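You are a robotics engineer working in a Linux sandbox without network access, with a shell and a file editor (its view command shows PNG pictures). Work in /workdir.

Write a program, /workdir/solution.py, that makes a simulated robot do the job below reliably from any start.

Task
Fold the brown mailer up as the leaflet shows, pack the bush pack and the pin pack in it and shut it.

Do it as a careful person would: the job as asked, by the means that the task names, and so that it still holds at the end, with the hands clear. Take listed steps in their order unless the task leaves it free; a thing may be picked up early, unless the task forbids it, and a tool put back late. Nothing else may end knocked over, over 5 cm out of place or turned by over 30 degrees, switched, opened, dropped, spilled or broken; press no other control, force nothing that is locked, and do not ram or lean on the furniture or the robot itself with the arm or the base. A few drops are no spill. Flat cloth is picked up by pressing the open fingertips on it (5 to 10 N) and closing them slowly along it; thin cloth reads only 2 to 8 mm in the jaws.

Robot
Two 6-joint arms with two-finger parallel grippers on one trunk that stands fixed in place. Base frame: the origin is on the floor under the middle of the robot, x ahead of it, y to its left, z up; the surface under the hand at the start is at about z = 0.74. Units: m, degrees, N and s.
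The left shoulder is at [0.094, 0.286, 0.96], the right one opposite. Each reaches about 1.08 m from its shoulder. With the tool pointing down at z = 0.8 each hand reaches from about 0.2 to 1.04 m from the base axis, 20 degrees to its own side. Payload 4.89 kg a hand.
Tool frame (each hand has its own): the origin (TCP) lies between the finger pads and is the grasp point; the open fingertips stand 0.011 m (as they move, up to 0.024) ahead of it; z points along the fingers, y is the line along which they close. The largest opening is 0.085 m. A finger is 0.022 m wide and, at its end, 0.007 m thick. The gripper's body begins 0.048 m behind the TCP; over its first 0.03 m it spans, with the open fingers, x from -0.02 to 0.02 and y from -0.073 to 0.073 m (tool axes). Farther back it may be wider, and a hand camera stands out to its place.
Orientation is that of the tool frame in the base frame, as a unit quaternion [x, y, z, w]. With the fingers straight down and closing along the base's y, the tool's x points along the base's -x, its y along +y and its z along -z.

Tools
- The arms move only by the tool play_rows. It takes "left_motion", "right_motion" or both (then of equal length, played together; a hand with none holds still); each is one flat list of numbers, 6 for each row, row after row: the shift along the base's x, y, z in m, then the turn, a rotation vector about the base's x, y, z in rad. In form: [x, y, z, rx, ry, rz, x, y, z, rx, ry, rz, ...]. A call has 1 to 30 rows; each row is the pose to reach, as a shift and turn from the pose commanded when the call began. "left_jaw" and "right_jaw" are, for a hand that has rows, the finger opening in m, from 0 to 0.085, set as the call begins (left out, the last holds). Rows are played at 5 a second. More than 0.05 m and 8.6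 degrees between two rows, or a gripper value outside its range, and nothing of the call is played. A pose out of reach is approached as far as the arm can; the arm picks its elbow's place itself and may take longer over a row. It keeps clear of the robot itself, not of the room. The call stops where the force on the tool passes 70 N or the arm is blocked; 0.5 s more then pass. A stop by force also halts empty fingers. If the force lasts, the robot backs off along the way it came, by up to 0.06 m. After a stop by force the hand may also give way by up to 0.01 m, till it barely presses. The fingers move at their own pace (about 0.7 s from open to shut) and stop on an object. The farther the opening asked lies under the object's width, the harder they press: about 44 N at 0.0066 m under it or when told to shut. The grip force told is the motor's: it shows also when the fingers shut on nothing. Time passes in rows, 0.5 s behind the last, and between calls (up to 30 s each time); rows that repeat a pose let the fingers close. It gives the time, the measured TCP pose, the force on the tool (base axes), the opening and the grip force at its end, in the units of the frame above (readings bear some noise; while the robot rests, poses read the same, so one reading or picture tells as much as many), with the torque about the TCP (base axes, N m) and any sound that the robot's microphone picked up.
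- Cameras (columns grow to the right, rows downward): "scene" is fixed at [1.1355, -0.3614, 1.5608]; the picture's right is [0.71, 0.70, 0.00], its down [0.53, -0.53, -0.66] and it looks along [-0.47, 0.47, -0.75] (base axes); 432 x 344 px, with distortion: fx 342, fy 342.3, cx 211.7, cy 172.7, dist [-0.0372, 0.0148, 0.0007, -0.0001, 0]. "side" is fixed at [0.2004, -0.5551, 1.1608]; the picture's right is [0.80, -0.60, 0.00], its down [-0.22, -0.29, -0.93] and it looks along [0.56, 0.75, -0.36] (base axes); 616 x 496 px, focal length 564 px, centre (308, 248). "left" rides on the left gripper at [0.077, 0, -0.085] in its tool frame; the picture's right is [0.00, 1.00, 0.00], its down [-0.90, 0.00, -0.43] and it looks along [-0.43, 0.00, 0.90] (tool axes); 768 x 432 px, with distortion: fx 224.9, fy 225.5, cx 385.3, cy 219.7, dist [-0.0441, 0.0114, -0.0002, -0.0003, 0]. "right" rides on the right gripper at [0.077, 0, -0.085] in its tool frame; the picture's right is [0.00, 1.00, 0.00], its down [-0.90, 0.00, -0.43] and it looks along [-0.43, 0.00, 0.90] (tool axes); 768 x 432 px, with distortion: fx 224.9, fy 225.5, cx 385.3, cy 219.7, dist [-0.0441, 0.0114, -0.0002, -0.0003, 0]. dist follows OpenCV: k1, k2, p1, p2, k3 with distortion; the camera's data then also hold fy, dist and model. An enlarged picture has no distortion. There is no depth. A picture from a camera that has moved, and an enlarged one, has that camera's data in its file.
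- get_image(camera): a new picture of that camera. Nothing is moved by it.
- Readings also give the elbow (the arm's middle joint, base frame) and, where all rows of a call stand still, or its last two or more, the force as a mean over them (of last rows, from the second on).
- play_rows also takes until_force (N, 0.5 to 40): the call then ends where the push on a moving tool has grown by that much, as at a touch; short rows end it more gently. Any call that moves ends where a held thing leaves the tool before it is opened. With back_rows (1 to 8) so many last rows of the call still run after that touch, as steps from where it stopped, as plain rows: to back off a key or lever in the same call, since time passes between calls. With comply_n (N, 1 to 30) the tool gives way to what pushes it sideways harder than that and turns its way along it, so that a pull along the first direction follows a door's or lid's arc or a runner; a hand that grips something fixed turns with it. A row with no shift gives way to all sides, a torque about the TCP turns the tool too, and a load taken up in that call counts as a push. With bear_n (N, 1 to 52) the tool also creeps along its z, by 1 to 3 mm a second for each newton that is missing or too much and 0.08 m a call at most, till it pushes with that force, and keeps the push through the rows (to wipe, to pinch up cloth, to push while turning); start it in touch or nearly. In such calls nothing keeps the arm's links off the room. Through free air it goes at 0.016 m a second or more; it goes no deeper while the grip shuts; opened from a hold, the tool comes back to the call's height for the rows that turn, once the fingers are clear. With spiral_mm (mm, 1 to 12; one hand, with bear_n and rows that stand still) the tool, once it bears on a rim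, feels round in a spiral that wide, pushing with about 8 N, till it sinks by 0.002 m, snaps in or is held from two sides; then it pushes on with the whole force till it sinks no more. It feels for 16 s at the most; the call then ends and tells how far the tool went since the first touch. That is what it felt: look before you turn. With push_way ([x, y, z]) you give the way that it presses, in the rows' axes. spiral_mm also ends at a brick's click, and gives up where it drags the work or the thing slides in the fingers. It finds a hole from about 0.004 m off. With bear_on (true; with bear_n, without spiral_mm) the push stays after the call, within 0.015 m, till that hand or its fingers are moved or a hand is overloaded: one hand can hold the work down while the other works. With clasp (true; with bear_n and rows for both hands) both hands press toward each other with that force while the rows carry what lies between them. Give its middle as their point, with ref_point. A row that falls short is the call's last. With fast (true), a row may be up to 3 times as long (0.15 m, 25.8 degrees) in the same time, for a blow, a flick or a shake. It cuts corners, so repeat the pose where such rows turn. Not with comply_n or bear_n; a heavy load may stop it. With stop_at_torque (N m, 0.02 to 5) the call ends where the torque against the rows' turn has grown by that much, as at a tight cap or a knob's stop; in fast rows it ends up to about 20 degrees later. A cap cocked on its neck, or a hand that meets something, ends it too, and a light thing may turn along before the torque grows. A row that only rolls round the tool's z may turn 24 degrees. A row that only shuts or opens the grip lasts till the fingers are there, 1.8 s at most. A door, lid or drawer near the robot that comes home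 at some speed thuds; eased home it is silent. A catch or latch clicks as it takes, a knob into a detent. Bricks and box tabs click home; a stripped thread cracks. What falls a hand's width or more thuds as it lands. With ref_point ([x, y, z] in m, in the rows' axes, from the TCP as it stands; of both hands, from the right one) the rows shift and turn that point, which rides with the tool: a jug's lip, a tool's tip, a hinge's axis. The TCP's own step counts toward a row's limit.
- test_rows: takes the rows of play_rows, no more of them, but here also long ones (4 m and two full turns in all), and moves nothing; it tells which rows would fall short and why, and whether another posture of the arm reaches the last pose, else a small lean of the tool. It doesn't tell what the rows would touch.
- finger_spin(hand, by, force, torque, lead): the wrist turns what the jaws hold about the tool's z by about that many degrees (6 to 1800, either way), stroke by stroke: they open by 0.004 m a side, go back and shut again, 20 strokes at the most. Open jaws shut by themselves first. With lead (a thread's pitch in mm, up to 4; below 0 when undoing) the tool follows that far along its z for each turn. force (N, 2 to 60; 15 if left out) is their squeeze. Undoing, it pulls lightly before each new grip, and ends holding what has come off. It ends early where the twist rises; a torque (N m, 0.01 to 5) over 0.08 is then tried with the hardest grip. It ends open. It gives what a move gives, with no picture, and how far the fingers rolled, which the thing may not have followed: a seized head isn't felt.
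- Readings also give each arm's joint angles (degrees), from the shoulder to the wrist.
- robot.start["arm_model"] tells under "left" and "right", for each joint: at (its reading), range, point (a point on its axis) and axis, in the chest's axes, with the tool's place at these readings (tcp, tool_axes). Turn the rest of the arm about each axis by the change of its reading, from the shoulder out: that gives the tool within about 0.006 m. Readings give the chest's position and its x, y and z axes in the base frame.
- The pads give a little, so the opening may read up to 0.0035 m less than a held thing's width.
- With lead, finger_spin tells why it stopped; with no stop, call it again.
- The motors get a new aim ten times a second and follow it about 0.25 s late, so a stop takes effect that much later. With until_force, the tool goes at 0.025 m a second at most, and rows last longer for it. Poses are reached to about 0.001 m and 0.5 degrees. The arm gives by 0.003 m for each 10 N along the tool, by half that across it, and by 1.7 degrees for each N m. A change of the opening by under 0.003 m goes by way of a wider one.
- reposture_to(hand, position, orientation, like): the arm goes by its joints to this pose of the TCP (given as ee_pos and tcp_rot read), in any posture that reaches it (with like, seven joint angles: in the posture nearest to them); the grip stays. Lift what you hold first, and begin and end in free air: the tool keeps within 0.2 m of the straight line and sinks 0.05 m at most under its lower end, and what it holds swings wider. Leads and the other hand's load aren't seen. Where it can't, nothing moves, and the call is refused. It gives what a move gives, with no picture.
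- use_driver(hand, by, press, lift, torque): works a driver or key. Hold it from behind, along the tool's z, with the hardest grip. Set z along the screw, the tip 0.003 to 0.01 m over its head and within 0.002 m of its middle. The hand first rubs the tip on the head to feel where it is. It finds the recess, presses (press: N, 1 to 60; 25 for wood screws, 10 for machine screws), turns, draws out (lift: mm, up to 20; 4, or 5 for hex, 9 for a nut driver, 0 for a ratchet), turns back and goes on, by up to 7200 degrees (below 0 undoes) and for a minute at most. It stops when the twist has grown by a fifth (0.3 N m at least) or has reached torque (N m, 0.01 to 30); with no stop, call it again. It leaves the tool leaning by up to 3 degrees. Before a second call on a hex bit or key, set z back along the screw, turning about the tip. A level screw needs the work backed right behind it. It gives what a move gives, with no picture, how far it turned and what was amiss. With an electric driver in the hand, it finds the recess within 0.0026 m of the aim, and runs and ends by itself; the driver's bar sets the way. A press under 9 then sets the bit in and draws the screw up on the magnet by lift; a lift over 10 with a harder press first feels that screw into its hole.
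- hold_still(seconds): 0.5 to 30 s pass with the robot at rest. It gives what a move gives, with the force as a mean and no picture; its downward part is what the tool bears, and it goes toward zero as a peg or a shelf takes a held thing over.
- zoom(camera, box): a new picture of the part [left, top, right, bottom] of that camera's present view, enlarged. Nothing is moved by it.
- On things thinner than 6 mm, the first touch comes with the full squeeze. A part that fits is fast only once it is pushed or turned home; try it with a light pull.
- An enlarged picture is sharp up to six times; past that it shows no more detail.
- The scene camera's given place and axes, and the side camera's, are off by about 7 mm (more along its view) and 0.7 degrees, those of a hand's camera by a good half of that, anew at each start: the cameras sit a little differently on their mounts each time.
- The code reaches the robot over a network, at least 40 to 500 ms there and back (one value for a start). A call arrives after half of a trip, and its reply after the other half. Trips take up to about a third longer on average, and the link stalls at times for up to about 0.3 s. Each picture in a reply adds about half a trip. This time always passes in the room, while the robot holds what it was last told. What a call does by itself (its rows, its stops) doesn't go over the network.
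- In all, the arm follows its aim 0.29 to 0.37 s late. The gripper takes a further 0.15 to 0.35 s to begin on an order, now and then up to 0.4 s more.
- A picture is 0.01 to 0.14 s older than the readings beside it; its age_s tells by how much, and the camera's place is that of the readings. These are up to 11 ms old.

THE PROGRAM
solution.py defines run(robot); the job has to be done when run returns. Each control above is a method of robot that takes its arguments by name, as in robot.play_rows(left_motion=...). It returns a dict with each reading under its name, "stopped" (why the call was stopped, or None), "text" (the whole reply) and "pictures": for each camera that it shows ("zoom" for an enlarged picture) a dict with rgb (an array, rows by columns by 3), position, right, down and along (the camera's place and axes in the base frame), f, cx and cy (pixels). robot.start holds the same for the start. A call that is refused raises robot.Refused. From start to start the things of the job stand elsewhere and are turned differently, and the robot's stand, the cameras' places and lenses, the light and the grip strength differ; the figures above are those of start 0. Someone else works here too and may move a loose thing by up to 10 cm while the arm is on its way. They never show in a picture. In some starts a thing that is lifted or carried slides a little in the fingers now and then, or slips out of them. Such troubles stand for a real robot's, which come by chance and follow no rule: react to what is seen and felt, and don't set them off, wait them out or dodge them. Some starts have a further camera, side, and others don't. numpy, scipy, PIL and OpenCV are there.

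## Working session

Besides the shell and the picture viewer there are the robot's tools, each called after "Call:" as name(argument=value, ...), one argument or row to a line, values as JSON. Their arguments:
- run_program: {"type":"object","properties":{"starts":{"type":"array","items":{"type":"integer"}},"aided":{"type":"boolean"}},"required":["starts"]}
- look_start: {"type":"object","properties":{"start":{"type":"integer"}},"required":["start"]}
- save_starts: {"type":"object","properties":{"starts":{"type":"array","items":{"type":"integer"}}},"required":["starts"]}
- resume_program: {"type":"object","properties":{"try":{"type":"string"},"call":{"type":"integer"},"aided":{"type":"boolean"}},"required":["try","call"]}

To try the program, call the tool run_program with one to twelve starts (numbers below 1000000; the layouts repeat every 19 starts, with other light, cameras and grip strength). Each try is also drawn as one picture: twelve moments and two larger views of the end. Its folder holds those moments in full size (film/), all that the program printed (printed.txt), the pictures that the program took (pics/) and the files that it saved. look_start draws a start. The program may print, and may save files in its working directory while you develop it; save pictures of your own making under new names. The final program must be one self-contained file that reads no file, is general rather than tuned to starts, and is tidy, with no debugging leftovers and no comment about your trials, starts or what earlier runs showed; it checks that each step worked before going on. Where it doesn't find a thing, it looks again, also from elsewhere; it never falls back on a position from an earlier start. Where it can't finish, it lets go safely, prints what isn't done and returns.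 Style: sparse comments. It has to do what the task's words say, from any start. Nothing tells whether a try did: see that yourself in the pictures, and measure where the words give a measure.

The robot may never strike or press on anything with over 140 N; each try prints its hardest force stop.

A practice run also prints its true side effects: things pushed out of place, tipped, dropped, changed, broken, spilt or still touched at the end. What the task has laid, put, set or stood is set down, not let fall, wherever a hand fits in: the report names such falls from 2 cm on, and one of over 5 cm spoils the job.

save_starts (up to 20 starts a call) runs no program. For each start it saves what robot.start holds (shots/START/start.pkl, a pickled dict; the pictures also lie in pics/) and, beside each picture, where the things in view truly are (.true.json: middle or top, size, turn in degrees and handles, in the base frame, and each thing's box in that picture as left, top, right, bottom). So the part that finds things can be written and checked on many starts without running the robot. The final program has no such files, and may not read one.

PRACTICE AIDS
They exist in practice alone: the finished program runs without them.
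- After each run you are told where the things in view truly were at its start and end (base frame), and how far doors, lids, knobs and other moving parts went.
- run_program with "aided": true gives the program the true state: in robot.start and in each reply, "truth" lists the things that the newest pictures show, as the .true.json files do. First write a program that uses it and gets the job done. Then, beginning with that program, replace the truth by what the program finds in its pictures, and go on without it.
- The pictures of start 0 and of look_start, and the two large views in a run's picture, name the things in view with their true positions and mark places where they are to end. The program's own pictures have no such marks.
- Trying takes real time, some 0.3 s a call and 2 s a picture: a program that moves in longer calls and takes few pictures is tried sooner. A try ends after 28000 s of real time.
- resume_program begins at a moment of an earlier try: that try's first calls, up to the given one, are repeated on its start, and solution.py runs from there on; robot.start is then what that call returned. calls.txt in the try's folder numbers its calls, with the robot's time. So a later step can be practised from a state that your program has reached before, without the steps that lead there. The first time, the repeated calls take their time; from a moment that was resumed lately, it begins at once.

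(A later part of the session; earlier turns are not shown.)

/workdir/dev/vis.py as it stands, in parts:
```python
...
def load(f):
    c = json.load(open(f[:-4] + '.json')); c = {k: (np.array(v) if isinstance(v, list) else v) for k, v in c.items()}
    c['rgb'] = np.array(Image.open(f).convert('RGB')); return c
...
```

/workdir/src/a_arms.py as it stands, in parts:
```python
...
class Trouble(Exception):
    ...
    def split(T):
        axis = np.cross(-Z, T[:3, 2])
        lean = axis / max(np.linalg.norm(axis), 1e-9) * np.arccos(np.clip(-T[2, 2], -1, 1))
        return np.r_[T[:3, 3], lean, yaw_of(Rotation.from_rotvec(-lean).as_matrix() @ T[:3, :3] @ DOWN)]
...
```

Call:
run_program(
  starts=[5,18,0,11],
  aided=true,
)

```text
start 5: the program ran to its end; ended at 378 s after 169 calls; force stops 1, the hardest at 79 N; side effects: none; picture: runs/028_start5/film.png
truly, at the start (base frame, m): brown mailer middle [0.735, 0.006, 0.741], turned 39.0 degrees; bush pack middle [0.863, 0.277, 0.748], turned 70.0 degrees; brown mailer inside top [0.732, 0.01, 0.743], turned 39.0 degrees; pin pack middle [0.708, -0.258, 0.748], turned -117.0 degrees; brown mailer right lid wing middle [0.712, 0.193, 0.741], turned to 0.0 degrees (shut 90.0, open 0.0); brown mailer tuck flap middle [0.589, 0.19, 0.741], turned to -0.0 degrees (shut 90.0, open 0.0); brown mailer lid middle [0.635, 0.131, 0.741], turned to -0.0 degrees (shut 90.0, open 0.0); brown mailer right back ear middle [0.77, 0.135, 0.741], turned to 0.0 degrees (shut 90.0, open 0.0); brown mailer left inner wall middle [0.593, -0.107, 0.741], turned to -0.0 degrees (shut 90.0, open 0.0); brown mailer back wall middle [0.685, 0.07, 0.741], turned to -0.0 degrees (shut 90.0, open 0.0); brown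 mailer left wall top middle [0.618, -0.087, 0.741], turned to -0.0 degrees (shut 90.0, open 0.0); brown mailer left lid wing middle [0.559, 0.07, 0.741], turned to 0.0 degrees (shut 90.0, open 0.0); brown mailer left outer wall middle [0.643, -0.067, 0.741], turned to -0.0 degrees (shut 90.0, open 0.0); brown mailer left front ear middle [0.7, -0.122, 0.741], turned to -0.0 degrees (shut 90.0, open 0.0); brown mailer right outer wall middle [0.827, 0.08, 0.741], turned to -0.0 degrees (shut 90.0, open 0.0); brown mailer right wall top middle [0.852, 0.1, 0.741], turned to -0.0 degrees (shut 90.0, open 0.0)
truly, at the end (base frame, m): brown mailer middle [0.735, -0.115, 0.742], turned 2.0 degrees; bush pack middle [0.85, 0.3, 0.748], turned 70.0 degrees; brown mailer inside top [0.735, -0.111, 0.743], turned 2.0 degrees; pin pack middle [0.79, -0.401, 0.748], turned -117.0 degrees; brown mailer left front ear middle [0.631, -0.198, 0.742], turned to -0.0 degrees (shut 90.0, open 0.0); brown mailer front wall middle [0.738, -0.196, 0.742], turned to -0.2 degrees (shut 90.0, open 0.0); brown mailer left outer wall middle [0.618, -0.119, 0.742], turned to 0.1 degrees (shut 90.0, open 0.0); brown mailer left wall top middle [0.586, -0.12, 0.742], turned to 0.2 degrees (shut 90.0, open 0.0); brown mailer left inner wall middle [0.554, -0.121, 0.742], turned to 0.1 degrees (shut 90.0, open 0.0); brown mailer left back ear middle [0.625, -0.04, 0.742], turned to 0.0 degrees (shut 90.0, open 0.0); brown mailer back wall middle [0.733, -0.035, 0.742], turned to -0.1 degrees (shut 90.0, open 0.0); brown mailer right front ear middle [0.845, -0.191, 0.742], turned to 0.7 degrees (shut 90.0, open 0.0); brown mailer right outer wall middle [0.853, -0.112, 0.742], turned to 0.6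 degrees (shut 90.0, open 0.0); brown mailer left lid wing middle [0.632, 0.041, 0.742], turned to -0.0 degrees (shut 90.0, open 0.0); brown mailer right back ear middle [0.84, -0.033, 0.742], turned to 0.6 degrees (shut 90.0, open 0.0); brown mailer lid middle [0.73, 0.044, 0.742], turned to 0.2 degrees (shut 90.0, open 0.0)
truly, parts that move: brown mailer right lid wing turns from 90 (shut) to 0 (open) degrees: 0 at the start, 0 to 0.1 on the way, 0 at the end; brown mailer tuck flap turns from 90 (shut) to 0 (open) degrees: -0 at the start, -0 to -0 on the way, 0 at the end; brown mailer lid turns from 90 (shut) to 0 (open) degrees: -0 at the start, -0 to 0.2 on the way, 0.2 at the end; brown mailer right back ear turns from 90 (shut) to 0 (open) degrees: 0 at the start, 0 to 0.6 on the way, 0.6 at the end; brown mailer left inner wall turns from 90 (shut) to 0 (open) degrees: -0 at the start, -0 to 0.4 on the way, 0.1 at the end; brown mailer back wall turns from 90 (shut) to 0 (open) degrees: -0 at the start, -0.1 to -0 on the way, -0.1 at the end; brown mailer left wall top turns from 90 (shut) to 0 (open) degrees: -0 at the start, -0 to 0.7 on the way, 0.2 at the end; brown mailer left lid wing turns from 90 (shut) to 0 (open) degrees: 0 at the start, 0 to 0 on the way, -0 at the end
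trouble a move was stopped: stopped in row 3 (left hand): the force on the tool passed its limit at 79 N (the readings are from after the stop) (hand on the other arm); the commanded pose is now the measured one

start 18: the program ran to its end; ended at 672 s after 295 calls; force stops 0; side effects: none; picture: runs/028_start18/film.png
truly, at the start (base frame, m): brown mailer middle [0.848, 0.08, 0.741], turned 39.0 degrees; bush pack middle [0.8, 0.383, 0.748], turned 51.0 degrees; brown mailer inside top [0.845, 0.083, 0.743], turned 39.0 degrees; pin pack middle [0.785, -0.271, 0.748], turned -13.0 degrees; brown mailer left inner wall middle [0.706, -0.033, 0.741], turned to -0.0 degrees (shut 90.0, open 0.0); brown mailer left wall top middle [0.731, -0.014, 0.741], turned to -0.0 degrees (shut 90.0, open 0.0); brown mailer left front ear middle [0.813, -0.049, 0.741], turned to -0.0 degrees (shut 90.0, open 0.0); brown mailer left outer wall middle [0.756, 0.007, 0.741], turned to -0.0 degrees (shut 90.0, open 0.0); brown mailer left back ear middle [0.714, 0.075, 0.741], turned to 0.0 degrees (shut 90.0, open 0.0); brown mailer tuck flap middle [0.701, 0.263, 0.741], turned to -0.0 degrees (shut 90.0, open 0.0); brown mailer left lid wing middle [0.671, 0.143, 0.741], turned to 0.0 degrees (shut 90.0, open 0.0); brown mailer front wall middle [0.898, 0.017, 0.741], turned to 0.0 degrees (shut 90.0, open 0.0); brown mailer lid middle [0.748, 0.204, 0.741], turned to -0.0 degrees (shut 90.0, open 0.0); brown mailer back wall middle [0.797, 0.143, 0.741], turned to -0.0 degrees (shut 90.0, open 0.0); brown mailer right lid wing middle [0.825, 0.266, 0.741], turned to 0.0 degrees (shut 90.0, open 0.0)
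truly, at the end (base frame, m): brown mailer middle [0.771, 0.08, 0.741], turned -90.0 degrees; bush pack middle [0.766, 0.319, 0.748], turned 75.0 degrees; brown mailer inside top [0.775, 0.08, 0.743], turned -90.0 degrees; pin pack middle [0.773, 0.081, 0.751], turned -90.0 degrees; brown mailer left wall top middle [0.772, 0.165, 0.799], turned to 92.1 degrees (shut 90.0, open 0.0); brown mailer left front ear middle [0.74, 0.165, 0.771], turned to 89.4 degrees (shut 90.0, open 0.0); brown mailer left outer wall middle [0.772, 0.169, 0.771], turned to 89.5 degrees (shut 90.0, open 0.0); brown mailer left inner wall middle [0.772, 0.161, 0.771], turned to 87.2 degrees (shut 90.0, open 0.0); brown mailer left lid wing middle [0.773, 0.156, 0.776], turned to 91.5 degrees (shut 90.0, open 0.0); brown mailer left back ear middle [0.8, 0.165, 0.769], turned to 89.5 degrees (shut 90.0, open 0.0); brown mailer front wall middle [0.717, 0.08, 0.77], turned to 85.1 degrees (shut 90.0, open 0.0); brown mailer tuck flap middle [0.722, 0.08, 0.769], turned to 88.1 degrees (shut 90.0, open 0.0)
truly, parts that move: brown mailer left inner wall turns from 90 (shut) to 0 (open) degrees: -0 at the start, -0 to 109 on the way, 87.2 at the end; brown mailer left wall top turns from 90 (shut) to 0 (open) degrees: -0 at the start, -0 to 99.3 on the way, 92.1 at the end; brown mailer left front ear turns from 90 (shut) to 0 (open) degrees: -0 at the start, -40.1 to 153 on the way, 89.4 at the end; brown mailer left outer wall turns from 90 (shut) to 0 (open) degrees: -0 at the start, -1.6 to 90.4 on the way, 89.5 at the end; brown mailer left back ear turns from 90 (shut) to 0 (open) degrees: 0 at the start, -50 to 151 on the way, 89.5 at the end; brown mailer tuck flap turns from 90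 (shut) to 0 (open) degrees: -0 at the start, -4.1 to 118.1 on the way, 88.1 at the end; brown mailer left lid wing turns from 90 (shut) to 0 (open) degrees: 0 at the start, 0 to 158.8 on the way, 91.5 at the end; brown mailer front wall turns from 90 (shut) to 0 (open) degrees: 0 at the start, 0 to 151.6 on the way, 85.1 at the end

start 0: the program ran to its end; ended at 753 s after 308 calls; force stops 0; side effects: none; picture: runs/028_start0/film.png
truly, at the start (base frame, m): brown mailer middle [0.783, 0.286, 0.741], turned -179.0 degrees; bush pack middle [0.693, 0.479, 0.748], turned 139.0 degrees; brown mailer inside top [0.783, 0.282, 0.743], turned -179.0 degrees; pin pack middle [0.756, -0.219, 0.748], turned 145.0 degrees; brown mailer right front ear middle [0.674, 0.362, 0.741], turned to -0.0 degrees (shut 90.0, open 0.0); brown mailer front wall middle [0.781, 0.366, 0.741], turned to 0.0 degrees (shut 90.0, open 0.0); brown mailer right outer wall middle [0.666, 0.283, 0.741], turned to -0.0 degrees (shut 90.0, open 0.0); brown mailer right wall top middle [0.633, 0.282, 0.741], turned to -0.0 degrees (shut 90.0, open 0.0); brown mailer right inner wall middle [0.602, 0.281, 0.741], turned to -0.0 degrees (shut 90.0, open 0.0); brown mailer right back ear middle [0.678, 0.204, 0.741], turned to 0.0 degrees (shut 90.0, open 0.0); brown mailer left front ear middle [0.889, 0.367, 0.741], turned to -0.0 degrees (shut 90.0, open 0.0); brown mailer back wall middle [0.785, 0.205, 0.741], turned to -0.0 degrees (shut 90.0, open 0.0); brown mailer right lid wing middle [0.689, 0.124, 0.741], turned to 0.0 degrees (shut 90.0, open 0.0); brown mailer left outer wall middle [0.901, 0.289, 0.741], turned to -0.0 degrees (shut 90.0, open 0.0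); brown mailer tuck flap middle [0.789, 0.051, 0.741], turned to -0.0 degrees (shut 90.0, open 0.0); brown mailer left wall top middle [0.933, 0.289, 0.741], turned to -0.0 degrees (shut 90.0, open 0.0)
truly, at the end (base frame, m): brown mailer middle [0.65, -0.159, 0.741], turned -6.0 degrees; bush pack middle [0.651, -0.16, 0.767], turned 174.0 degrees; brown mailer inside top [0.65, -0.155, 0.743], turned -6.0 degrees; pin pack middle [0.65, -0.16, 0.751], turned 174.0 degrees; brown mailer left front ear middle [0.535, -0.225, 0.742], turned to -0.0 degrees (shut 90.0, open 0.0); brown mailer front wall middle [0.641, -0.238, 0.742], turned to 0.2 degrees (shut 90.0, open 0.0); brown mailer right front ear middle [0.748, -0.249, 0.742], turned to 0.5 degrees (shut 90.0, open 0.0); brown mailer left outer wall middle [0.533, -0.146, 0.742], turned to 0.1 degrees (shut 90.0, open 0.0); brown mailer left wall top middle [0.501, -0.142, 0.741], turned to -1.5 degrees (shut 90.0, open 0.0); brown mailer left inner wall middle [0.47, -0.139, 0.74], turned to -1.2 degrees (shut 90.0, open 0.0); brown mailer right outer wall middle [0.767, -0.172, 0.742], turned to 0.5 degrees (shut 90.0, open 0.0); brown mailer left back ear middle [0.552, -0.068, 0.742], turned to 0.1 degrees (shut 90.0, open 0.0); brown mailer right wall top middle [0.799, -0.175, 0.742], turned to 0.0 degrees (shut 90.0, open 0.0); brown mailer back wall middle [0.659, -0.078, 0.742], turned to 0.0 degrees (shut 90.0, open 0.0)
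truly, parts that move: brown mailer right front ear turns from 90 (shut) to 0 (open) degrees: -0 at the start, -0 to 0.5 on the way, 0.5 at the end; brown mailer front wall turns from 90 (shut) to 0 (open) degrees: 0 at the start, 0 to 0.3 on the way, 0.2 at the end; brown mailer right outer wall turns from 90 (shut) to 0 (open) degrees: -0 at the start, -0 to 0.9 on the way, 0.5 at the end; brown mailer right wall top turns from 90 (shut) to 0 (open) degrees: -0 at the start, -0.1 to -0 on the way, 0 at the end; brown mailer right inner wall turns from 90 (shut) to 0 (open) degrees: -0 at the start, -0 to 0.1 on the way, 0.1 at the end; brown mailer right back ear turns from 90 (shut) to 0 (open) degrees: 0 at the start, 0 to 0.4 on the way, 0.4 at the end; brown mailer left front ear turns from 90 (shut) to 0 (open) degrees: -0 at the start, -0 to -0 on the way, -0 at the end; brown mailer back wall turns from 90 (shut) to 0 (open) degrees: -0 at the start, -0.7 to -0 on the way, 0 at the end

start 11: the program ran to its end; ended at 677 s after 276 calls; force stops 0; side effects: none; picture: runs/028_start11/film.png
truly, at the start (base frame, m): brown mailer middle [0.783, -0.166, 0.741], turned -39.0 degrees; bush pack middle [0.757, 0.145, 0.748], turned 0.0 degrees; brown mailer inside top [0.785, -0.162, 0.743], turned -39.0 degrees; pin pack middle [0.846, -0.481, 0.748], turned 45.0 degrees; brown mailer left inner wall middle [0.641, -0.053, 0.741], turned to -0.0 degrees (shut 90.0, open 0.0); brown mailer left wall top middle [0.665, -0.072, 0.741], turned to -0.0 degrees (shut 90.0, open 0.0); brown mailer left back ear middle [0.748, -0.037, 0.741], turned to 0.0 degrees (shut 90.0, open 0.0); brown mailer left lid wing middle [0.806,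 0.02, 0.741], turned to 0.0 degrees (shut 90.0, open 0.0); brown mailer left outer wall middle [0.691, -0.092, 0.741], turned to -0.0 degrees (shut 90.0, open 0.0); brown mailer left front ear middle [0.649, -0.16, 0.741], turned to -0.0 degrees (shut 90.0, open 0.0); brown mailer back wall middle [0.833, -0.103, 0.741], turned to -0.0 degrees (shut 90.0, open 0.0); brown mailer lid middle [0.882, -0.041, 0.741], turned to -0.0 degrees (shut 90.0, open 0.0); brown mailer tuck flap middle [0.929, 0.018, 0.741], turned to -0.0 degrees (shut 90.0, open 0.0); brown mailer front wall middle [0.733, -0.228, 0.741], turned to 0.0 degrees (shut 90.0, open 0.0); brown mailer right front ear middle [0.817, -0.294, 0.741], turned to -0.0 degrees (shut 90.0, open 0.0); brown mailer right lid wing middle [0.959, -0.102, 0.741], turned to 0.0 degrees (shut 90.0, open 0.0)
truly, at the end (base frame, m): brown mailer middle [0.704, -0.073, 0.791], turned -127.0 degrees; bush pack middle [0.72, -0.012, 0.748], turned 45.0 degrees; brown mailer inside top [0.706, -0.075, 0.788], turned -127.0 degrees; pin pack middle [0.912, -0.515, 0.748], turned 49.0 degrees; brown mailer right wall top middle [0.665, -0.201, 0.803], turned to 54.9 degrees (shut 90.0, open 0.0); brown mailer right front ear middle [0.669, -0.156, 0.835], turned to 84.5 degrees (shut 90.0, open 0.0); brown mailer right inner wall middle [0.69, -0.186, 0.806], turned to 58.9 degrees (shut 90.0, open 0.0); brown mailer right outer wall middle [0.656, -0.172, 0.797], turned to 48.8 degrees (shut 90.0, open 0.0); brown mailer right back ear middle [0.681, -0.165, 0.768], turned to 84.2 degrees (shut 90.0, open 0.0); brown mailer right lid wing middle [0.756, -0.208, 0.767], turned to 92.2 degrees (shut 90.0, open 0.0);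 brown mailer front wall middle [0.713, -0.08, 0.855], turned to 75.4 degrees (shut 90.0, open 0.0)
truly, parts that move: brown mailer left inner wall turns from 90 (shut) to 0 (open) degrees: -0 at the start, -0 to 110.7 on the way, 59.3 at the end; brown mailer left wall top turns from 90 (shut) to 0 (open) degrees: -0 at the start, -0 to 99.1 on the way, 54.7 at the end; brown mailer left back ear turns from 90 (shut) to 0 (open) degrees: 0 at the start, -59 to 153.3 on the way, 88.6 at the end; brown mailer left lid wing turns from 90 (shut) to 0 (open) degrees: 0 at the start, 0 to 158.7 on the way, 91.5 at the end; brown mailer left outer wall turns from 90 (shut) to 0 (open) degrees: -0 at the start, -1.8 to 90.4 on the way, 47.6 at the end; brown mailer left front ear turns from 90 (shut) to 0 (open) degrees: -0 at the start, -51 to 154.4 on the way, 89.9 at the end; brown mailer back wall turns from 90 (shut) to 0 (open) degrees: -0 at the start, -0 to 156.5 on the way, 84 at the end; brown mailer lid turns from 90 (shut) to 0 (open) degrees: -0 at the start, -39.6 to 6.7 on the way, -14 at the end
```

```bash
cd /workdir; ls runs | tail -4
```

```text
028_start0
028_start11
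028_start18
028_start5
```

```bash
cd /workdir; ls runs/028_start5; grep -v "photos" runs/028_start5/log.txt | sed -n 1,42p | cut -c1-260
```

```text
calls.txt
film
film.png
log.txt
looks.jsonl
pics
printed.txt
solution.py
4 4s :  |r p-398.0,-198.5,292.1 F-0.3,-0.9,0.0 g85.3 e1.3,0.6,2.1 
11 17s :  |l p104.1,422.5,289.6 F-0.5,-0.3,0.1 g85.0 e-0.1,-0.2,-0.4 
12 18s :  |l p104.0,422.2,289.7 F-0.6,0.4,-0.7 g85.0 e-0.2,-0.4,-0.3 
19 31s :  |r p-399.0,-199.3,291.2 F-0.0,-0.2,0.2 g85.3 e0.3,-0.3,1.2 
24 38s pick:  |r p-186.5,-188.9,53.7 F0.4,-0.2,-0.9 g70.6 e0.6,-0.7,-0.2 
25 39s pick:  |r p-186.2,-188.0,29.1 F0.3,0.1,0.0 g70.6 e0.9,0.2,0.2 
26 41s pick:  |r p-186.2,-188.0,29.2 F0.7,-0.3,0.4 g44.2 e0.9,0.2,0.3 
27 44s :  pin[0.79, -0.401, 0.749] -117.0 t0 |r p-213.1,-350.7,29.8 F0.5,-0.4,-1.7 g44.2 e-0.3,-0.5,0.4 
28 46s :  pin[0.79, -0.401, 0.748] -117.0 t0 |r p-212.9,-350.6,29.7 F-0.8,1.1,0.1 g70.5 e-0.2,-0.5,0.3 
29 48s :  |r p-399.5,-198.6,289.6 F-0.5,0.4,-0.4 g70.5 e-0.3,0.5,-0.4 
34 56s pick:  |l p270.8,129.7,52.9 F-0.4,-0.6,-0.2 g80.4 e0.7,-0.3,0.7 
35 57s pick:  |l p270.3,130.6,28.3 F1.2,-0.9,0.3 g80.4 e0.3,0.5,1.1 
36 59s pick:  |l p270.2,130.6,28.0 F0.0,-0.4,1.4 g54.1 e0.2,0.6,0.8 
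37 61s :  bus[0.85, 0.3, 0.748] 70.0 t0 |l p274.3,156.3,28.2 F-0.1,-0.0,-1.9 g54.1 e-0.1,0.2,0.5 
38 63s :  |l p274.2,156.2,28.1 F0.1,0.1,0.6 g80.5 e-0.2,0.1,0.4 
39 66s :  |l p103.9,422.9,291.5 F0.5,-0.2,0.4 g80.5 e-0.2,0.3,1.5 
43 72s steer/slide:  |l p2.9,-0.5,37.1 F0.4,0.2,-0.2 g0.0 e0.1,0.2,1.0 |r p-398.8,-199.8,288.9 F-0.3,0.4,0.0 g85.2 e0.5,-0.7,-1.1 
44 74s steer/slide:  bro[0.736, 0.006, 0.741] 39.0 t0 |l p3.2,-1.2,27.0 F-0.2,1.0,7.0 g0.0 e0.4,-0.4,3.4 
45 79s steer/slide:  bro[0.715, -0.123, 0.741] 36.0 t0 |l p-145.2,-105.1,26.7 F2.5,2.0,8.9 g0.0 e1.0,0.5,3.1 
46 80s steer/slide:  bro[0.715, -0.123, 0.742] 36.0 t0 |l p-145.6,-105.6,77.8 F-0.2,-0.5,-0.7 g0.0 e0.6,0.1,-0.3 
50 85s steer/slide:  |l p3.8,235.3,36.2 F0.6,-0.4,0.1 g0.0 e0.9,0.0,0.1 |r p107.9,-77.1,36.6 F0.2,-0.5,-0.6 g0.0 e-0.3,0.9,0.5 
51 87s steer/slide:  bro[0.715, -0.123, 0.741] 36.0 t0 |l p4.0,235.2,26.7 F-0.3,1.7,8.1 g0.0 e1.1,-0.1,3.1 |r p108.0,-77.3,26.7 F-1.6,2.1,8.6 g0.0 e-0.2,0.6,3.1 
52 92s steer/slide:  bro[0.64, -0.172, 0.741] 11.0 t0 |l p13.0,211.9,26.8 F0.9,3.1,7.3 g0.0 e0.6,0.6,3.2 |r p-84.9,-104.2,26.8 F3.4,-1.1,7.8 g0.0 e1.6,-0.2,3.2 
53 93s steer/slide:  bro[0.639, -0.173, 0.742] 11.0 t0 |l p12.0,211.9,78.2 F-0.6,-0.6,-0.8 g0.0 e-0.4,0.6,0.1 |r p-86.6,-103.9,77.2 F-0.4,0.1,0.4 g0.0 e-0.2,0.1,-0.9 
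57 98s steer/slide:  |l p2.7,237.2,34.5 F0.1,-0.0,0.7 g0.0 e-0.1,1.3,-1.6 |r p107.4,-76.9,35.3 F0.6,-0.1,0.2 g0.0 e-1.2,0.5,-0.8 
58 100s steer/slide:  bro[0.639, -0.173, 0.741] 11.0 t0 |l p3.1,236.2,26.6 F-1.9,1.8,8.7 g0.0 e0.4,0.3,3.0 |r p107.2,-76.8,26.7 F-3.6,2.0,8.2 g0.0 e-1.3,0.6,3.1 
59 103s steer/slide:  bro[0.609, -0.179, 0.742] 3.0 t0 |l p7.4,232.8,26.7 F0.3,1.3,7.6 g0.0 e1.2,0.8,3.1 |r p50.8,-95.1,26.8 F2.2,0.2,7.2 g0.0 e0.6,0.6,3.2 
60 104s steer/slide:  bro[0.609, -0.179, 0.741] 3.0 t0 |l p6.9,232.7,76.8 F0.8,-0.6,-1.0 g0.0 e0.8,0.7,-1.3 |r p48.6,-95.1,77.1 F-0.3,0.3,0.2 g0.0 e-1.6,0.6,-1.0 
64 109s steer/slide:  |l p3.0,236.2,36.1 F-1.1,0.5,0.7 g0.3 e0.3,0.1,-0.0 |r p107.4,-77.2,34.9 F-0.1,0.4,0.4 g0.0 e-1.2,0.0,-1.2 
65 110s steer/slide:  |l p3.0,236.4,27.1 F-0.6,0.9,5.8 g0.3 e0.3,0.3,3.5 |r p107.7,-77.6,26.8 F-2.5,0.5,9.8 g0.0 e-1.0,-0.4,3.2 
66 113s steer/slide:  bro[0.603, -0.18, 0.741] 1.0 t0 |l p4.7,235.4,26.9 F-1.0,0.1,6.4 g0.3 e0.7,0.2,3.3 |r p95.7,-83.6,26.8 F3.2,2.0,7.9 g0.0 e2.2,-0.4,3.2 
67 114s steer/slide:  bro[0.602, -0.18, 0.742] 1.0 t0 |l p4.7,235.3,77.9 F0.7,-0.0,-0.2 g0.3 e0.7,0.1,-0.2 |r p93.9,-82.8,77.5 F-0.3,0.4,-0.3 g0.0 e0.5,0.4,-0.6 
71 119s back_wall:  |l p-161.4,159.6,75.6 F0.6,-1.0,-0.2 g0.0 e-37.8,0.4,99.1 !! left hand out of reach, approached as far as the arm can: row 9 (row 9: the arm would meet the robot's body; short by 0.011 m and 3.0 degrees)
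72 123s back_wall/press:  |r p19.7,-19.1,25.3 F0.2,-0.3,-0.2 g75.3 e-0.3,0.9,-0.4 
73 125s back_wall/press:  bro[0.602, -0.18, 0.741] 1.0 t0 |r p20.1,-20.0,16.7 F-2.1,-0.9,13.4 g76.6 e0.1,0.0,6.0 
74 126s back_wall:  |l p-157.9,161.7,115.3 F0.6,-0.7,-0.7 g0.0 e-67.4,84.6,-5.8 !! left hand out of reach, approached as far as the arm can: row 5 (row 5: the arm would meet the robot's body; short by 0.008 m and 6.0 degrees)
75 128s back_wall:  |l p-157.4,162.7,115.3 F-0.2,-0.4,-0.7 g0.0 e-80.8,48.3,94.3 !! left hand out of reach, approached as far as the arm can: row 2 (row 2: the arm would meet the robot's body; short by 0.014 m and 6.0 degrees)
76 129s back_wall:  bro[0.602, -0.18, 0.742] 1.0 t0 |r p19.6,-20.5,25.2 F0.0,0.4,-0.3 g75.1 e-0.4,-0.5,-42.5 !! stopped in row 3 (right hand): the held thing left the tool; the commanded pose is now the measured one
77 130s back_wall:  |r p17.9,-20.8,69.1 F-0.8,0.0,-0.3 g75.1 e-2.1,-0.8,1.4 
78 132s back_wall/press:  |r p14.3,-99.1,29.9 F-0.0,-0.7,-0.5 g75.1 e-0.7,0.3,1.2 
79 134s back_wall/press:  bro[0.602, -0.18, 0.741] 1.0 t0 |r p14.6,-99.7,20.4 F-2.3,3.2,13.8 g76.5 e-0.4,-0.3,6.7 
80 135s back_wall/overbend:  |l p-157.3,157.6,127.0 F-0.2,0.1,-0.6 g0.0 e-130.4,132.2,72.3 !! left hand out of reach, approached as far as the arm can: row 5 (row 5: the arm would meet the robot's body; short by 0.007 m and 6.0 degrees)
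```

```bash
cd /workdir; cat > dev/lg.py <<'E'
import sys,re
f=sys.argv[1]; a=int(sys.argv[2]) if len(sys.argv)>2 else 0; b=int(sys.argv[3]) if len(sys.argv)>3 else 9999; mode=sys.argv[4] if len(sys.argv)>4 else ''
last={}
for l in open('/workdir/runs/%s/log.txt'%f):
    n=int(l.split()[0])
    if not a<=n<=b: continue
    head,_,rest=l.rstrip().partition(': ')
    rest,_,notes=rest.partition(' !! ')
    notes=notes.replace('the commanded pose is now the measured one','').replace('out of reach, approached as far as the arm can','OOR')
    notes=re.sub(r'stopped in row \d+ \(\w+ hand\): the held thing left the tool;','LEFT',notes); notes=re.sub(r'.*changed by as much.*','touch',notes)
    parts=rest.split(' |'); st=parts[0]; ang=dict(re.findall(r'(\w+)=(-?\d+)',st)); box=re.sub(r'\w+=-?\d+ ?','',st).strip()
    ch=' '.join('%s=%s'%(k,v) for k,v in ang.items() if abs(int(v)-last.get(k,0))>=2)
    last.update({k:int(v) for k,v in ang.items() if abs(int(v)-last.get(k,0))>=2})
    hands=[]
    for p in parts[1:]:
        m=re.match(r'(\w) p(\S+) F(\S+) g(\S+)(?: e(\S+))?',p); F=[float(x) for x in m.group(3).split(',')]; e=[float(x) for x in (m.group(5) or '0').split(',')]
        big=max(map(abs,F))>2.2 or max(map(abs,e))>3
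        if big or mode=='v' or (0.5<float(m.group(4))<20): hands.append('%s p%s F%s g%s'%(m.group(1),','.join('%.0f'%float(x) for x in m.group(2).split(',')),','.join('%.0f'%x for x in F),m.group(4))+(' e'+','.join('%.0f'%x for x in e) if max(map(abs,e))>3 else ''))
    box=box.replace(', ',',').replace('.0 t',' t').replace(' t0','').replace('0.','.')
    if mode=='b': hands=[]; 
    if ch or box or hands or notes or mode=='v': print(n,head.split(' ',2)[2].split('/')[-1],ch,box,*hands,notes[:150])
E
python3 dev/lg.py 028_start18 64
```

```text
65 slide  bro[.778,-.039,.741] 4 l p2,239,27 F-0,3,11 g0.2 e-0,3,3 r p110,-76,27 F-1,-2,7 g0.0 e1,2,3 
66 slide  bro[.754,-.041,.741] 1 l p-9,238,27 F3,0,9 g0.2 e2,2,3 r p75,-81,27 F3,2,8 g0.0 e2,2,3 
67 slide  bro[.753,-.041,.741] 1 r p72,-80,75 F-0,1,-0 g0.0 e-1,3,-3 
68 photos   l p-14,178,233 F-0,-1,1 g85.3 e-2,4,-2 
73 press   r p22,-21,17 F-3,-1,11 g76.3 e2,-1,6 
74 back_wall bw=87 llw=2 l=7 bro[.754,-.04,.741] 1 
75 back_wall bw=38 l=1  l p-76,110,24 F1,0,-0 g0.0 e1,-5,3 
76 back_wall   r p22,-20,26 F-1,-0,1 g74.7 e2,-0,-42 LEFT 
79 press   r p17,-100,20 F-1,2,15 g76.6 e2,-0,7 
80 overbend bw=140 lbe=-6 low=-2 rbe=-6 bro[.755,-.044,.742] 1 t1 l p-24,23,59 F-1,6,4 g0.0 e3,-2,4 
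81 overbend bw=147 lbe=-22 l=-6 rbe=-22 bro[.755,-.044,.741] 1 l p-24,14,54 F-2,12,23 g0.0 e3,-2,17 
82 overbend*hold bw=154 lbe=-50 l=-14 rbe=-50 tf=-4  l p-24,11,49 F0,2,14 g0.0 r p17,-102,20 F-1,-3,14 g76.0 
83 overbend bw=140 lbe=-25 l=-1 rbe=-25 tf=-1  l p-26,22,58 F-1,1,2 g0.0 e1,-4,4 
84 overbend bw=91  l p-73,90,53 F0,0,-0 g0.0 e2,-4,3 
85 overbend  bro[.755,-.044,.742] 1 l p-97,108,71 F-1,-0,0 g0.0 e29,-24,-178 r p16,-102,42 F-0,0,1 g73.9 e0,38,-182 LEFT 
86 overbend   l p-122,131,255 F-0,1,1 g0.0 e4,-1,6 r p18,-140,220 F-0,0,0 g75.2 e2,-1,-3 
87 photos   l p14,121,273 F-0,-1,-0 g85.3 e3,-4,7 
90    l p-197,450,294 F0,0,0 g85.3 e0,2,4 
93 carry  bro[.755,-.043,.742] 1 r p1,54,209 F-0,1,0 g2.6 
94 carry bw=88 tf=1 bro[.746,.001,.742] -90 t1 r p46,43,211 F-0,-0,-0 g2.6 
95 carry  bro[.746,.001,.741] -90 
101 press   r p147,17,16 F2,-4,19 g85.8 e1,-1,10 
103 overbend fw=133 bro[.749,.002,.741] -91 l p40,-36,56 F0,-1,3 g0.1 
104 overbend fw=137 lfe=-2 rfe=-3  l p40,-32,54 F-1,-4,4 g0.1 
105 overbend fw=145 lfe=-16 rfe=-16  l p40,-27,48 F-3,-7,24 g0.1 e-1,-2,11 
106 overbend*hold fw=152 lfe=-40 rfe=-40  l p40,-25,43 F-1,2,12 g0.1 r p147,18,16 F1,-0,18 g85.8 
107 overbend fw=139 lfe=-19 rfe=-19  l p39,-32,52 F-0,-3,0 g0.1 
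108 overbend fw=90  
109 overbend  bro[.748,.001,.742] -91 r p179,-3,249 F0,1,-0 g85.3 e3,-1,3 
114 pinch_front   l p-60,-52,100 F-1,0,0 g40.0 e-4,-0,-3 
116 pinch_front  bro[.75,.001,.742] -91 l p-58,-50,57 F-0,0,0 g2.9 
117 drag  bro[.72,.0,.742] -90 t1 l p-55,-80,58 F-0,-0,-0 g2.9 
120 ear  bro[.72,.0,.742] -90 
121 ear rbe=148 bro[.721,.001,.742] -90 
122 ear*hold   l p-58,-51,57 F-0,2,1 g3.3 
123 ear rbe=86 bro[.72,.0,.742] -90 
124 ear   r p118,-94,43 F0,-0,0 g0.0 e1,-1,3 
125 ear bw=86 rfe=156  
126 ear*hold   l p-57,-51,57 F-2,-1,-1 g2.8 
127 ear rfe=92  
131 pinch_front   r p57,-52,55 F0,0,0 g40.5 e1,-1,-4 
132 pinch_front   r p57,-52,55 F-1,0,0 g2.5 e1,-0,-4 
133 leave_front  bro[.719,.0,.742] -90 
138 ear lbe=151 bro[.72,.0,.742] -90 
139 ear*hold   r p56,-51,55 F1,0,-0 g3.0 
140 ear lbe=89 bro[.719,.0,.742] -90 l p-173,23,118 F0,-0,1 g0.0 e-3,0,-1 
142 ear lfe=153  
143 ear*hold  bro[.719,.001,.742] -90 r p56,-51,55 F1,-1,1 g2.8 
144 ear lfe=90 bro[.719,.0,.742] -90 l p-170,-25,115 F-0,1,0 g0.0 e-2,1,-4 
145 nudge_back_wall bw=84  
146 nudge_back_wall bw=93 fw=92 llw=7 l=4 bro[.719,.001,.742] -89 t1 
147 nudge_back_wall fw=90 llw=2 l=2 bro[.719,.0,.742] -90 
148 nudge_back_wall bw=91 bro[.72,.0,.742] -90 
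149 photos  bro[.719,.0,.742] -90 l p-130,10,264 F0,1,0 g85.0 e-4,2,-1 
151 raise_side   l p-203,-58,-23 F0,0,0 g0.0 e4,-0,1 
152 raise_side bw=88 liw=4 low=85 lwt=5 bro[.72,.0,.742] -90 
153 raise_side liw=11 low=90 lwt=82 bro[.719,.0,.742] -90 
154 raise_side liw=2 low=49 lwt=41  l p-180,-51,76 F-0,-0,-0 g0.0 e3,-2,2 
155 roll_side low=72 lwt=46  l p-134,-13,55 F-1,1,3 g38.4 e5,-2,0 
156 roll_side low=90 lwt=56 bro[.72,-.001,.742] -90 l p-91,-11,79 F-3,-1,0 g38.4 
157 roll_side liw=8 lwt=98 bro[.719,-.001,.742] -90 l p-69,-12,74 F-4,1,-1 g38.4 
158 roll_side liw=46 bro[.72,-.001,.742] -90 l p-69,-11,37 F-5,-0,6 g40.2 e2,0,3 
159 roll_side liw=62  l p-76,-11,36 F-4,-0,3 g26.4 
160 roll_side liw=109 lwt=71 bro[.719,-.001,.743] -90 l p-84,-12,38 F-5,1,-2 g9.7 
161 roll_side liw=100 lwt=79 bro[.719,.0,.742] -90 
163 roll_side  bro[.72,.0,.742] -90 l p-80,-13,90 F0,1,-0 g0.0 e4,-2,-0 
164 roll_side liw=85 lwt=94  l p-79,-11,84 F2,-3,12 g0.0 e5,-0,6 heard: click
165 roll_side  bro[.719,.0,.742] -90 
166 photos  bro[.719,.001,.742] -90 l p-120,10,264 F-0,-0,0 g85.4 e6,1,-2 
167 picture*get_  bro[.719,.0,.742] -90 
168 pinch_front   l p-59,-53,106 F-0,0,-0 g40.0 e-3,-1,3 
169 pinch_front   l p-59,-54,61 F-0,-1,-1 g40.0 e-3,-3,2 
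170 pinch_front  bro[.718,.001,.742] -89 l p-60,-53,61 F-0,2,-1 g3.3 e-4,-2,2 
171 leave_front  bro[.716,.0,.742] -90 r p56,-51,55 F1,-0,0 g40.4 e-0,-0,-4 
176 raise_side rbe=89 riw=5 row=84 rwt=5 bro[.717,.0,.742] -90 
177 raise_side riw=12 row=90 rwt=82 bro[.716,.0,.742] -90 
178 raise_side riw=2 row=49 rwt=40  
179 roll_side rbe=87 row=68 rwt=43  
180 roll_side rbe=90 riw=4 row=90 rwt=56  
181 roll_side riw=8 rwt=98  
182 roll_side riw=48  r p70,-11,34 F2,0,4 g38.9 
183 roll_side rfe=89 riw=64 bro[.717,.0,.742] -90 
184 roll_side riw=106 rwt=74 bro[.716,.0,.743] -90 r p85,-11,38 F2,1,-2 g9.3 
185 roll_side riw=100 rwt=79 bro[.716,.0,.742] -90 
188 roll_side riw=85 rwt=94  r p81,-11,85 F0,-4,13 g0.0 e-3,-0,8 heard: click
192 drag  bro[.776,.08,.743] -90 l p-139,9,62 F-1,-1,0 g3.0 e-3,-2,4 
196 wing rlw=135 bro[.777,.08,.743] -89 
197 wing rlw=164 bro[.776,.081,.742] -90 t1 r p74,48,119 F2,2,1 g11.1 
198 wing*hold   l p-59,-51,62 F-2,-2,-1 g2.7 r p74,48,119 F3,1,3 g11.1 
199 wing rlw=134 bro[.777,.08,.743] -90 t1 
200 wing l=-2 rlw=94 bro[.776,.08,.742] -90 t1 
201 wing bw=91  
206 pinch_side   r p84,-31,60 F3,-0,-0 g9.7 
207 leave_front  bro[.776,.081,.742] -90 t1 l p-59,-51,62 F0,-0,-1 g40.0 e-3,-2,4 
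208 leave_front   l p-322,-230,293 F0,0,-0 g40.0 e-2,-4,3 
212 wing llw=131 l=1 bro[.776,.081,.743] -90 t1 
213 wing llw=159 bro[.776,.081,.742] -90 t1 l p-77,48,122 F-0,1,-1 g12.8 
214 wing*hold   l p-77,48,122 F-0,0,0 g12.8 r p85,-31,60 F0,-1,0 g9.7 
215 wing llw=132 bro[.777,.081,.742] -90 t1 
216 wing llw=92 bro[.776,.081,.742] -90 t1 
217 wing l=-1  l p-189,38,218 F-0,-0,0 g40.2 e-1,-4,-1 
221 tuck_flap bw=87 tf=19 bro[.777,.081,.743] -90 l p-14,52,200 F0,-2,0 g3.3 
222 tuck_flap bw=84 l=-40 tf=96 bro[.776,.081,.742] -90 t1 l p-14,99,155 F-2,3,7 g2.7 e1,1,6 
223 tuck_flap l=-18 tf=49  l p-14,81,188 F-0,2,4 g3.0 
226   bro[.776,.082,.742] -90 t1 
227 leave_side  bro[.776,.081,.741] -90 
229 photos   l p-122,9,267 F-1,-0,-0 g84.9 e3,1,2 
235 photos  pin[.811,-.431,.748] -13 r p422,28,72 F0,-0,-0 g84.8 e3,0,-2 
241 pick  pin[.811,-.429,.748] -13 
242 put_in  pin[.74,-.093,.764] -90 
243 put_in  pin[.776,.081,.772] -90 
244 put_in  bro[.775,.081,.741] -90 pin[.777,.082,.755] -90 r p-0,0,34 F-0,1,-1 g43.8 e-0,0,4 touch
245 put_in fw=86 bro[.778,.081,.741] -90 pin[.78,.081,.751] -90 
247 photos   l p-129,9,264 F0,-1,1 g84.9 e-3,0,-2 
258 put_in  bus[.766,.319,.748] 75 LEFT 
264 photos   r p120,6,266 F-1,1,-0 g85.3 e-6,-2,0 
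270 pinch_side riw=88 bro[.778,.079,.742] -90 pin[.779,.08,.751] -90 r p88,-30,63 F-0,1,-0 g9.5 
271 lid_forward  bro[.778,.08,.741] -90 l p-77,128,117 F-0,0,-1 g0.0 e1,0,-4 
272 lid_forward bw=91 lwt=92 l=19 tf=41 bro[.776,.08,.742] -89 pin[.777,.081,.751] -89 l p-72,27,157 F-0,4,0 g0.0 
273 lid_forward liw=87 l=3 bro[.778,.079,.742] -90 pin[.779,.08,.751] -90 
274 photos  bro[.778,.08,.742] -90 
277 shut l=6 tf=107 bro[.778,.079,.741] -90 pin[.78,.08,.751] -90 l p13,36,169 F-1,-2,5 g50.9 
278 shut l=4 tf=117  l p13,31,166 F-1,-1,4 g34.3 
279 leave_side rwt=92  
280 leave_side   r p88,-72,153 F0,0,-0 g31.4 e4,1,1 
281 backstop  bro[.779,.078,.741] -90 pin[.781,.079,.751] -90 
282 backstop  bro[.778,.078,.741] -90 pin[.78,.079,.751] -90 r p42,70,42 F-2,2,0 g0.1 
283 shut l=57 bro[.777,.078,.741] -90 pin[.779,.079,.751] -90 l p13,-37,105 F-0,-3,5 g35.3 
284 shut l=68 tf=101 bro[.778,.078,.741] -90 l p13,-30,107 F1,-1,5 g34.0 e3,-1,2 
285 shut  bro[.771,.081,.741] -90 pin[.772,.081,.751] -90 
286 shut l=89 tf=90 bro[.771,.08,.741] -90 pin[.773,.081,.751] -90 
287 shut   l p13,-45,102 F1,-1,-2 g60.5 e3,-0,-2 
288 shut   l p13,-36,108 F-0,0,0 g0.3 e3,-1,-1 
289 shut l=91 tf=88  l p12,-36,81 F-0,-1,2 g0.3 
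291 shut   l p14,-35,224 F-0,-0,-2 g0.3 e4,-0,-0 r p196,10,194 F-0,-0,0 g0.1 e6,1,4 
295    l p-316,-221,290 F0,0,0 g85.3 e4,0,-0 
```

```bash
cd /workdir; python3 - <<'E'
import re,json,glob,numpy as np
L=open('runs/028_start18/log.txt').read().split('\n')
out=[]
for l in L[60:215]:
    m=re.search(r'\|l p(\S+) F(\S+) g\S+ e(\S+)',l)
    if m: out.append(l.split()[0]+('P' if 'photos' in l else '')+':'+','.join('%.0f'%float(x) for x in m.group(3).split(',')))
print(' '.join(out))
print([l.partition('!!')[2] for l in L if '!!' in l and 'changed' in l][:1])
fs=sorted(glob.glob('runs/028_start18/pics/*.json'),key=lambda f:int(f.split('/')[-1].split('_')[0])); looks=[json.loads(l) for l in open('runs/028_start18/looks.jsonl')]
print(len(fs),len(looks),fs[:6])
fs=[f for f in fs if not f.split('/')[-1].startswith('000')]
for f,k in list(zip(fs,looks))[20:36]:
    c=json.load(open(f)); T=np.array(k['tool']); print(k['call'],np.round(1000*(np.array(c['position'])-(T@[0.077,0,-0.085,1])[:3]),1),end=' ')
print(c)
E
python3 dev/lg.py 028_start11 1 275 b | cut -c1-110 | awk '$1>40' | head -90
```

```text
61P:0,-2,4 64:-1,1,-1 65:-0,3,3 66:2,2,3 67:1,3,-2 68P:-2,4,-2 71:2,-1,0 74:0,-3,2 75:1,-5,3 80:3,-2,4 81:3,-2,17 83:1,-4,4 84:2,-4,3 85:29,-24,-178 86:4,-1,6 87P:3,-4,7 90:0,2,4 97P:0,-1,1 102:-1,-1,1 103:-1,-2,0 104:-1,-3,1 105:-1,-2,11 107:-2,-2,-1 108:-2,-1,-1 109:-1,1,-1 110P:1,-1,0 114:-4,-0,-3 115:-2,2,-2 116:-2,2,-2 117:-2,1,-1 133:-2,1,-1 134:-2,3,-2 135P:-1,0,0 137:0,-0,-3 138:-2,-0,-2 140:-3,0,-1 141:-0,-1,0 142:-2,1,-1 144:-2,1,-4 145:-2,0,-1 146:-2,0,-2 147:-0,0,-2 148:1,2,-0 149P:-4,2,-1 151:4,-0,1 152:2,-2,1 153:3,-1,-0 154:3,-2,2 155:5,-2,0 156:2,-0,0 157:2,-1,1 158:2,0,3 159:3,0,1 160:1,-1,-1 161:3,-0,0 162:2,-0,1 163:4,-2,-0 164:5,-0,6 165:3,-0,-1 166P:6,1,-2 168:-3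,-1,3 169:-3,-3,2 170:-4,-2,2 192:-3,-2,4 207:-3,-2,4 208:-2,-4,3 209P:-2,-1,1 211:1,-1,1 212:-2,-1,2 213:-2,-0,1 215:-2,-0,2
[" stopped in row 11 (right hand): the force on the tool changed by as much as was asked; the commanded pose now lies on the row's line, as far along as the tool got"]
57 53 ['runs/028_start18/pics/000_left.json', 'runs/028_start18/pics/000_scene.json', 'runs/028_start18/pics/000_side.json', 'runs/028_start18/pics/000_right.json', 'runs/028_start18/pics/002_left.json', 'runs/028_start18/pics/003_right.json']
69 [ 1.3  0.5 -0.9] 70 [ 0.8 -0.1 -0.7] 88 [ 1.1  0.6 -0.6] 89 [ 0.8 -0.  -0.9] 98 [ 1.1  0.6 -0.8] 99 [ 0.6 -0.2 -0.6] 111 [ 0.9  0.1 -0.6] 112 [ 0.7  0.4 -0.8] 119 [ 1.1  0.  -0.5] 129 [ 0.6  0.  -1. ] 136 [ 1.   0.3 -0.6] 150 [ 1.5  0.4 -0.8] 167 [ 1.4  0.3 -0.7] 174 [ 0.6 -0.  -0.6] 191 [ 1.  -0.1 -0.7] 194 [ 0.9 -0.1 -0.8] {'position': [0.6968, -0.0794, 1.0698], 'right': [-0.0016, 0.883, 0.4695], 'down': [0.8308, -0.2601, 0.492], 'along': [0.5565, 0.3908, -0.7332], 'f': 224.9, 'cx': 385.3, 'cy': 219.7, 'fy': 225.5, 'dist': [-0.0441, 0.0114, -0.0002, -0.0003, 0], 'model': 'radial', 'age_s': 0.114}
41 slide  bro[.712,-.14,.742] -41 
42 slide  bro[.664,-.13,.741] -9 
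43 slide  bro[.663,-.13,.742] -9 
48 slide  bro[.663,-.13,.741] -9 
49 slide  bro[.651,-.138,.741] -2 
50 slide  bro[.651,-.138,.742] -2 
56 press  bro[.651,-.138,.741] -2 
57 back_wall bw=86 llw=4 l=7 bro[.654,-.137,.741] -4 
58 back_wall bw=38 llw=2 l=1  
59 back_wall   LEFT 
63 overbend bw=139 lbe=-4 low=-2 rbe=-5 bro[.654,-.14,.742] -3 
64 overbend bw=148 lbe=-22 l=-6 rbe=-22 tf=-2 bro[.654,-.14,.741] -3 
65 overbend*hold bw=156 lbe=-59 l=-18 rbe=-59 tf=-5  
66 overbend bw=143 lbe=-30 l=-5 rbe=-30 tf=-1  
67 overbend bw=93  
68 overbend  bro[.654,-.14,.742] -3 LEFT 
76 carry tf=1 bro[.655,-.138,.742] -3 
77 carry bw=90 l=-3 bro[.673,.0,.741] -90 
86 overbend fw=134 bro[.676,.0,.741] -90 
87 overbend fw=138 lfe=-3 rfe=-4  
88 overbend fw=146 lfe=-18 rfe=-18  
89 overbend*hold fw=154 lfe=-51 rfe=-51  
90 overbend fw=141 lfe=-25 rfe=-25  
91 overbend fw=91  
92 overbend  bro[.675,.0,.741] -90 
99 pinch_front  bro[.675,.001,.742] -90 
100 drag  bro[.62,.001,.742] -90 t1 
101 photos  bro[.62,.002,.742] -90 t1 
103 ear bw=88 bro[.62,.001,.742] -90 t1 
104 ear bw=85 rbe=149 bro[.62,.002,.742] -90 t1 
105 ear*hold bw=82  
106 ear rbe=87 bro[.62,.001,.742] -90 t1 
108 ear rfe=157 bro[.619,.001,.742] -90 t1 
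110 ear rfe=92 bro[.62,.001,.742] -90 t1 
111 photos  bro[.619,.001,.742] -90 t1 
114 pinch_front  bro[.62,.001,.742] -90 t1 
115 pinch_front  bro[.619,.001,.742] -90 t1 
116 leave_front  bro[.62,.001,.742] -90 
117 leave_front  bro[.619,.001,.742] -90 t1 
118 photos  bro[.62,.001,.742] -90 t1 
121 ear bw=84 lbe=153 bro[.62,.001,.742] -90 
122 ear*hold bw=81  
123 ear lbe=89 bro[.62,.002,.742] -90 t1 
124 ear  bro[.62,.001,.742] -90 t1 
125 ear lfe=153 bro[.619,.001,.742] -90 
127 ear lfe=91 bro[.62,.002,.742] -90 t1 
128 nudge_back_wall  bro[.62,.001,.742] -90 
129 nudge_back_wall bw=93 fw=93 llw=7 bro[.619,.001,.743] -90 t3 
130 nudge_back_wall fw=90 llw=2 bro[.62,.001,.742] -90 t1 
131 nudge_back_wall  bro[.62,.001,.742] -90 
132 photos bw=91  
134 raise_side  bro[.62,.001,.742] -90 t1 
135 raise_side liw=4 low=83 lwt=5 bro[.62,.001,.742] -90 
136 raise_side liw=12 low=90 lwt=82 bro[.619,.001,.742] -90 t1 
137 raise_side liw=2 low=49 lwt=41 bro[.62,.001,.742] -90 t1 
138 roll_side low=69 lwt=43  
139 roll_side liw=4 low=90 lwt=57  
140 roll_side bw=89 liw=9 lwt=99  
141 roll_side liw=51  
142 roll_side lfe=89 liw=99 lwt=73  LEFT 
144 roll_side liw=111 lwt=69 bro[.62,.002,.744] -90 t2 
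145 roll_side liw=99 lwt=72 bro[.62,.002,.742] -90 t1 
146 roll_side liw=60 low=52 lwt=56 bro[.62,.001,.742] -90 t1 
147 roll_side  bro[.62,.001,.742] -90 
148 roll_side lbe=91 liw=62 lwt=58 bro[.62,.001,.741] -90 
149 roll_side liw=60 lwt=56 bro[.62,.001,.742] -90 t1 
150 photos  bro[.62,.002,.742] -90 
151 picture*get_  bro[.62,.001,.742] -90 
152 pinch_front lbe=89  
153 pinch_front low=49 bro[.62,.001,.742] -90 t1 
154 pinch_front  bro[.62,.001,.742] -90 
155 leave_front  bro[.62,.001,.741] -90 
156 leave_front  bro[.62,.001,.742] -90 
157 photos  bro[.62,.002,.742] -90 
158 picture*get_  bro[.62,.001,.741] -90 
159 raise_side bw=87  
160 raise_side riw=5 row=82 rwt=5 bro[.62,.002,.742] -90 
161 raise_side rbe=90 riw=12 row=90 rwt=83 bro[.619,.001,.742] -90 
162 raise_side riw=2 row=49 rwt=41  
163 roll_side rbe=87 row=68 rwt=44  
164 roll_side rbe=90 row=90 rwt=55  
165 roll_side riw=9 rwt=98  
166 roll_side riw=51 bro[.619,.001,.741] -90 
167 roll_side rfe=89 riw=72 rwt=91 bro[.619,.0,.742] -90 
168 roll_side riw=110 rwt=70 bro[.619,.0,.744] -90 t1 
169 roll_side riw=101 rwt=78 bro[.619,.001,.742] -90 
172 roll_side riw=87 rwt=92  heard: click
176 drag  bro[.711,.081,.742] -90 
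179 wing bw=89 rlw=5 bro[.713,.087,.742] -87 
180 wing rlw=130 bro[.711,.081,.742] -90 
```

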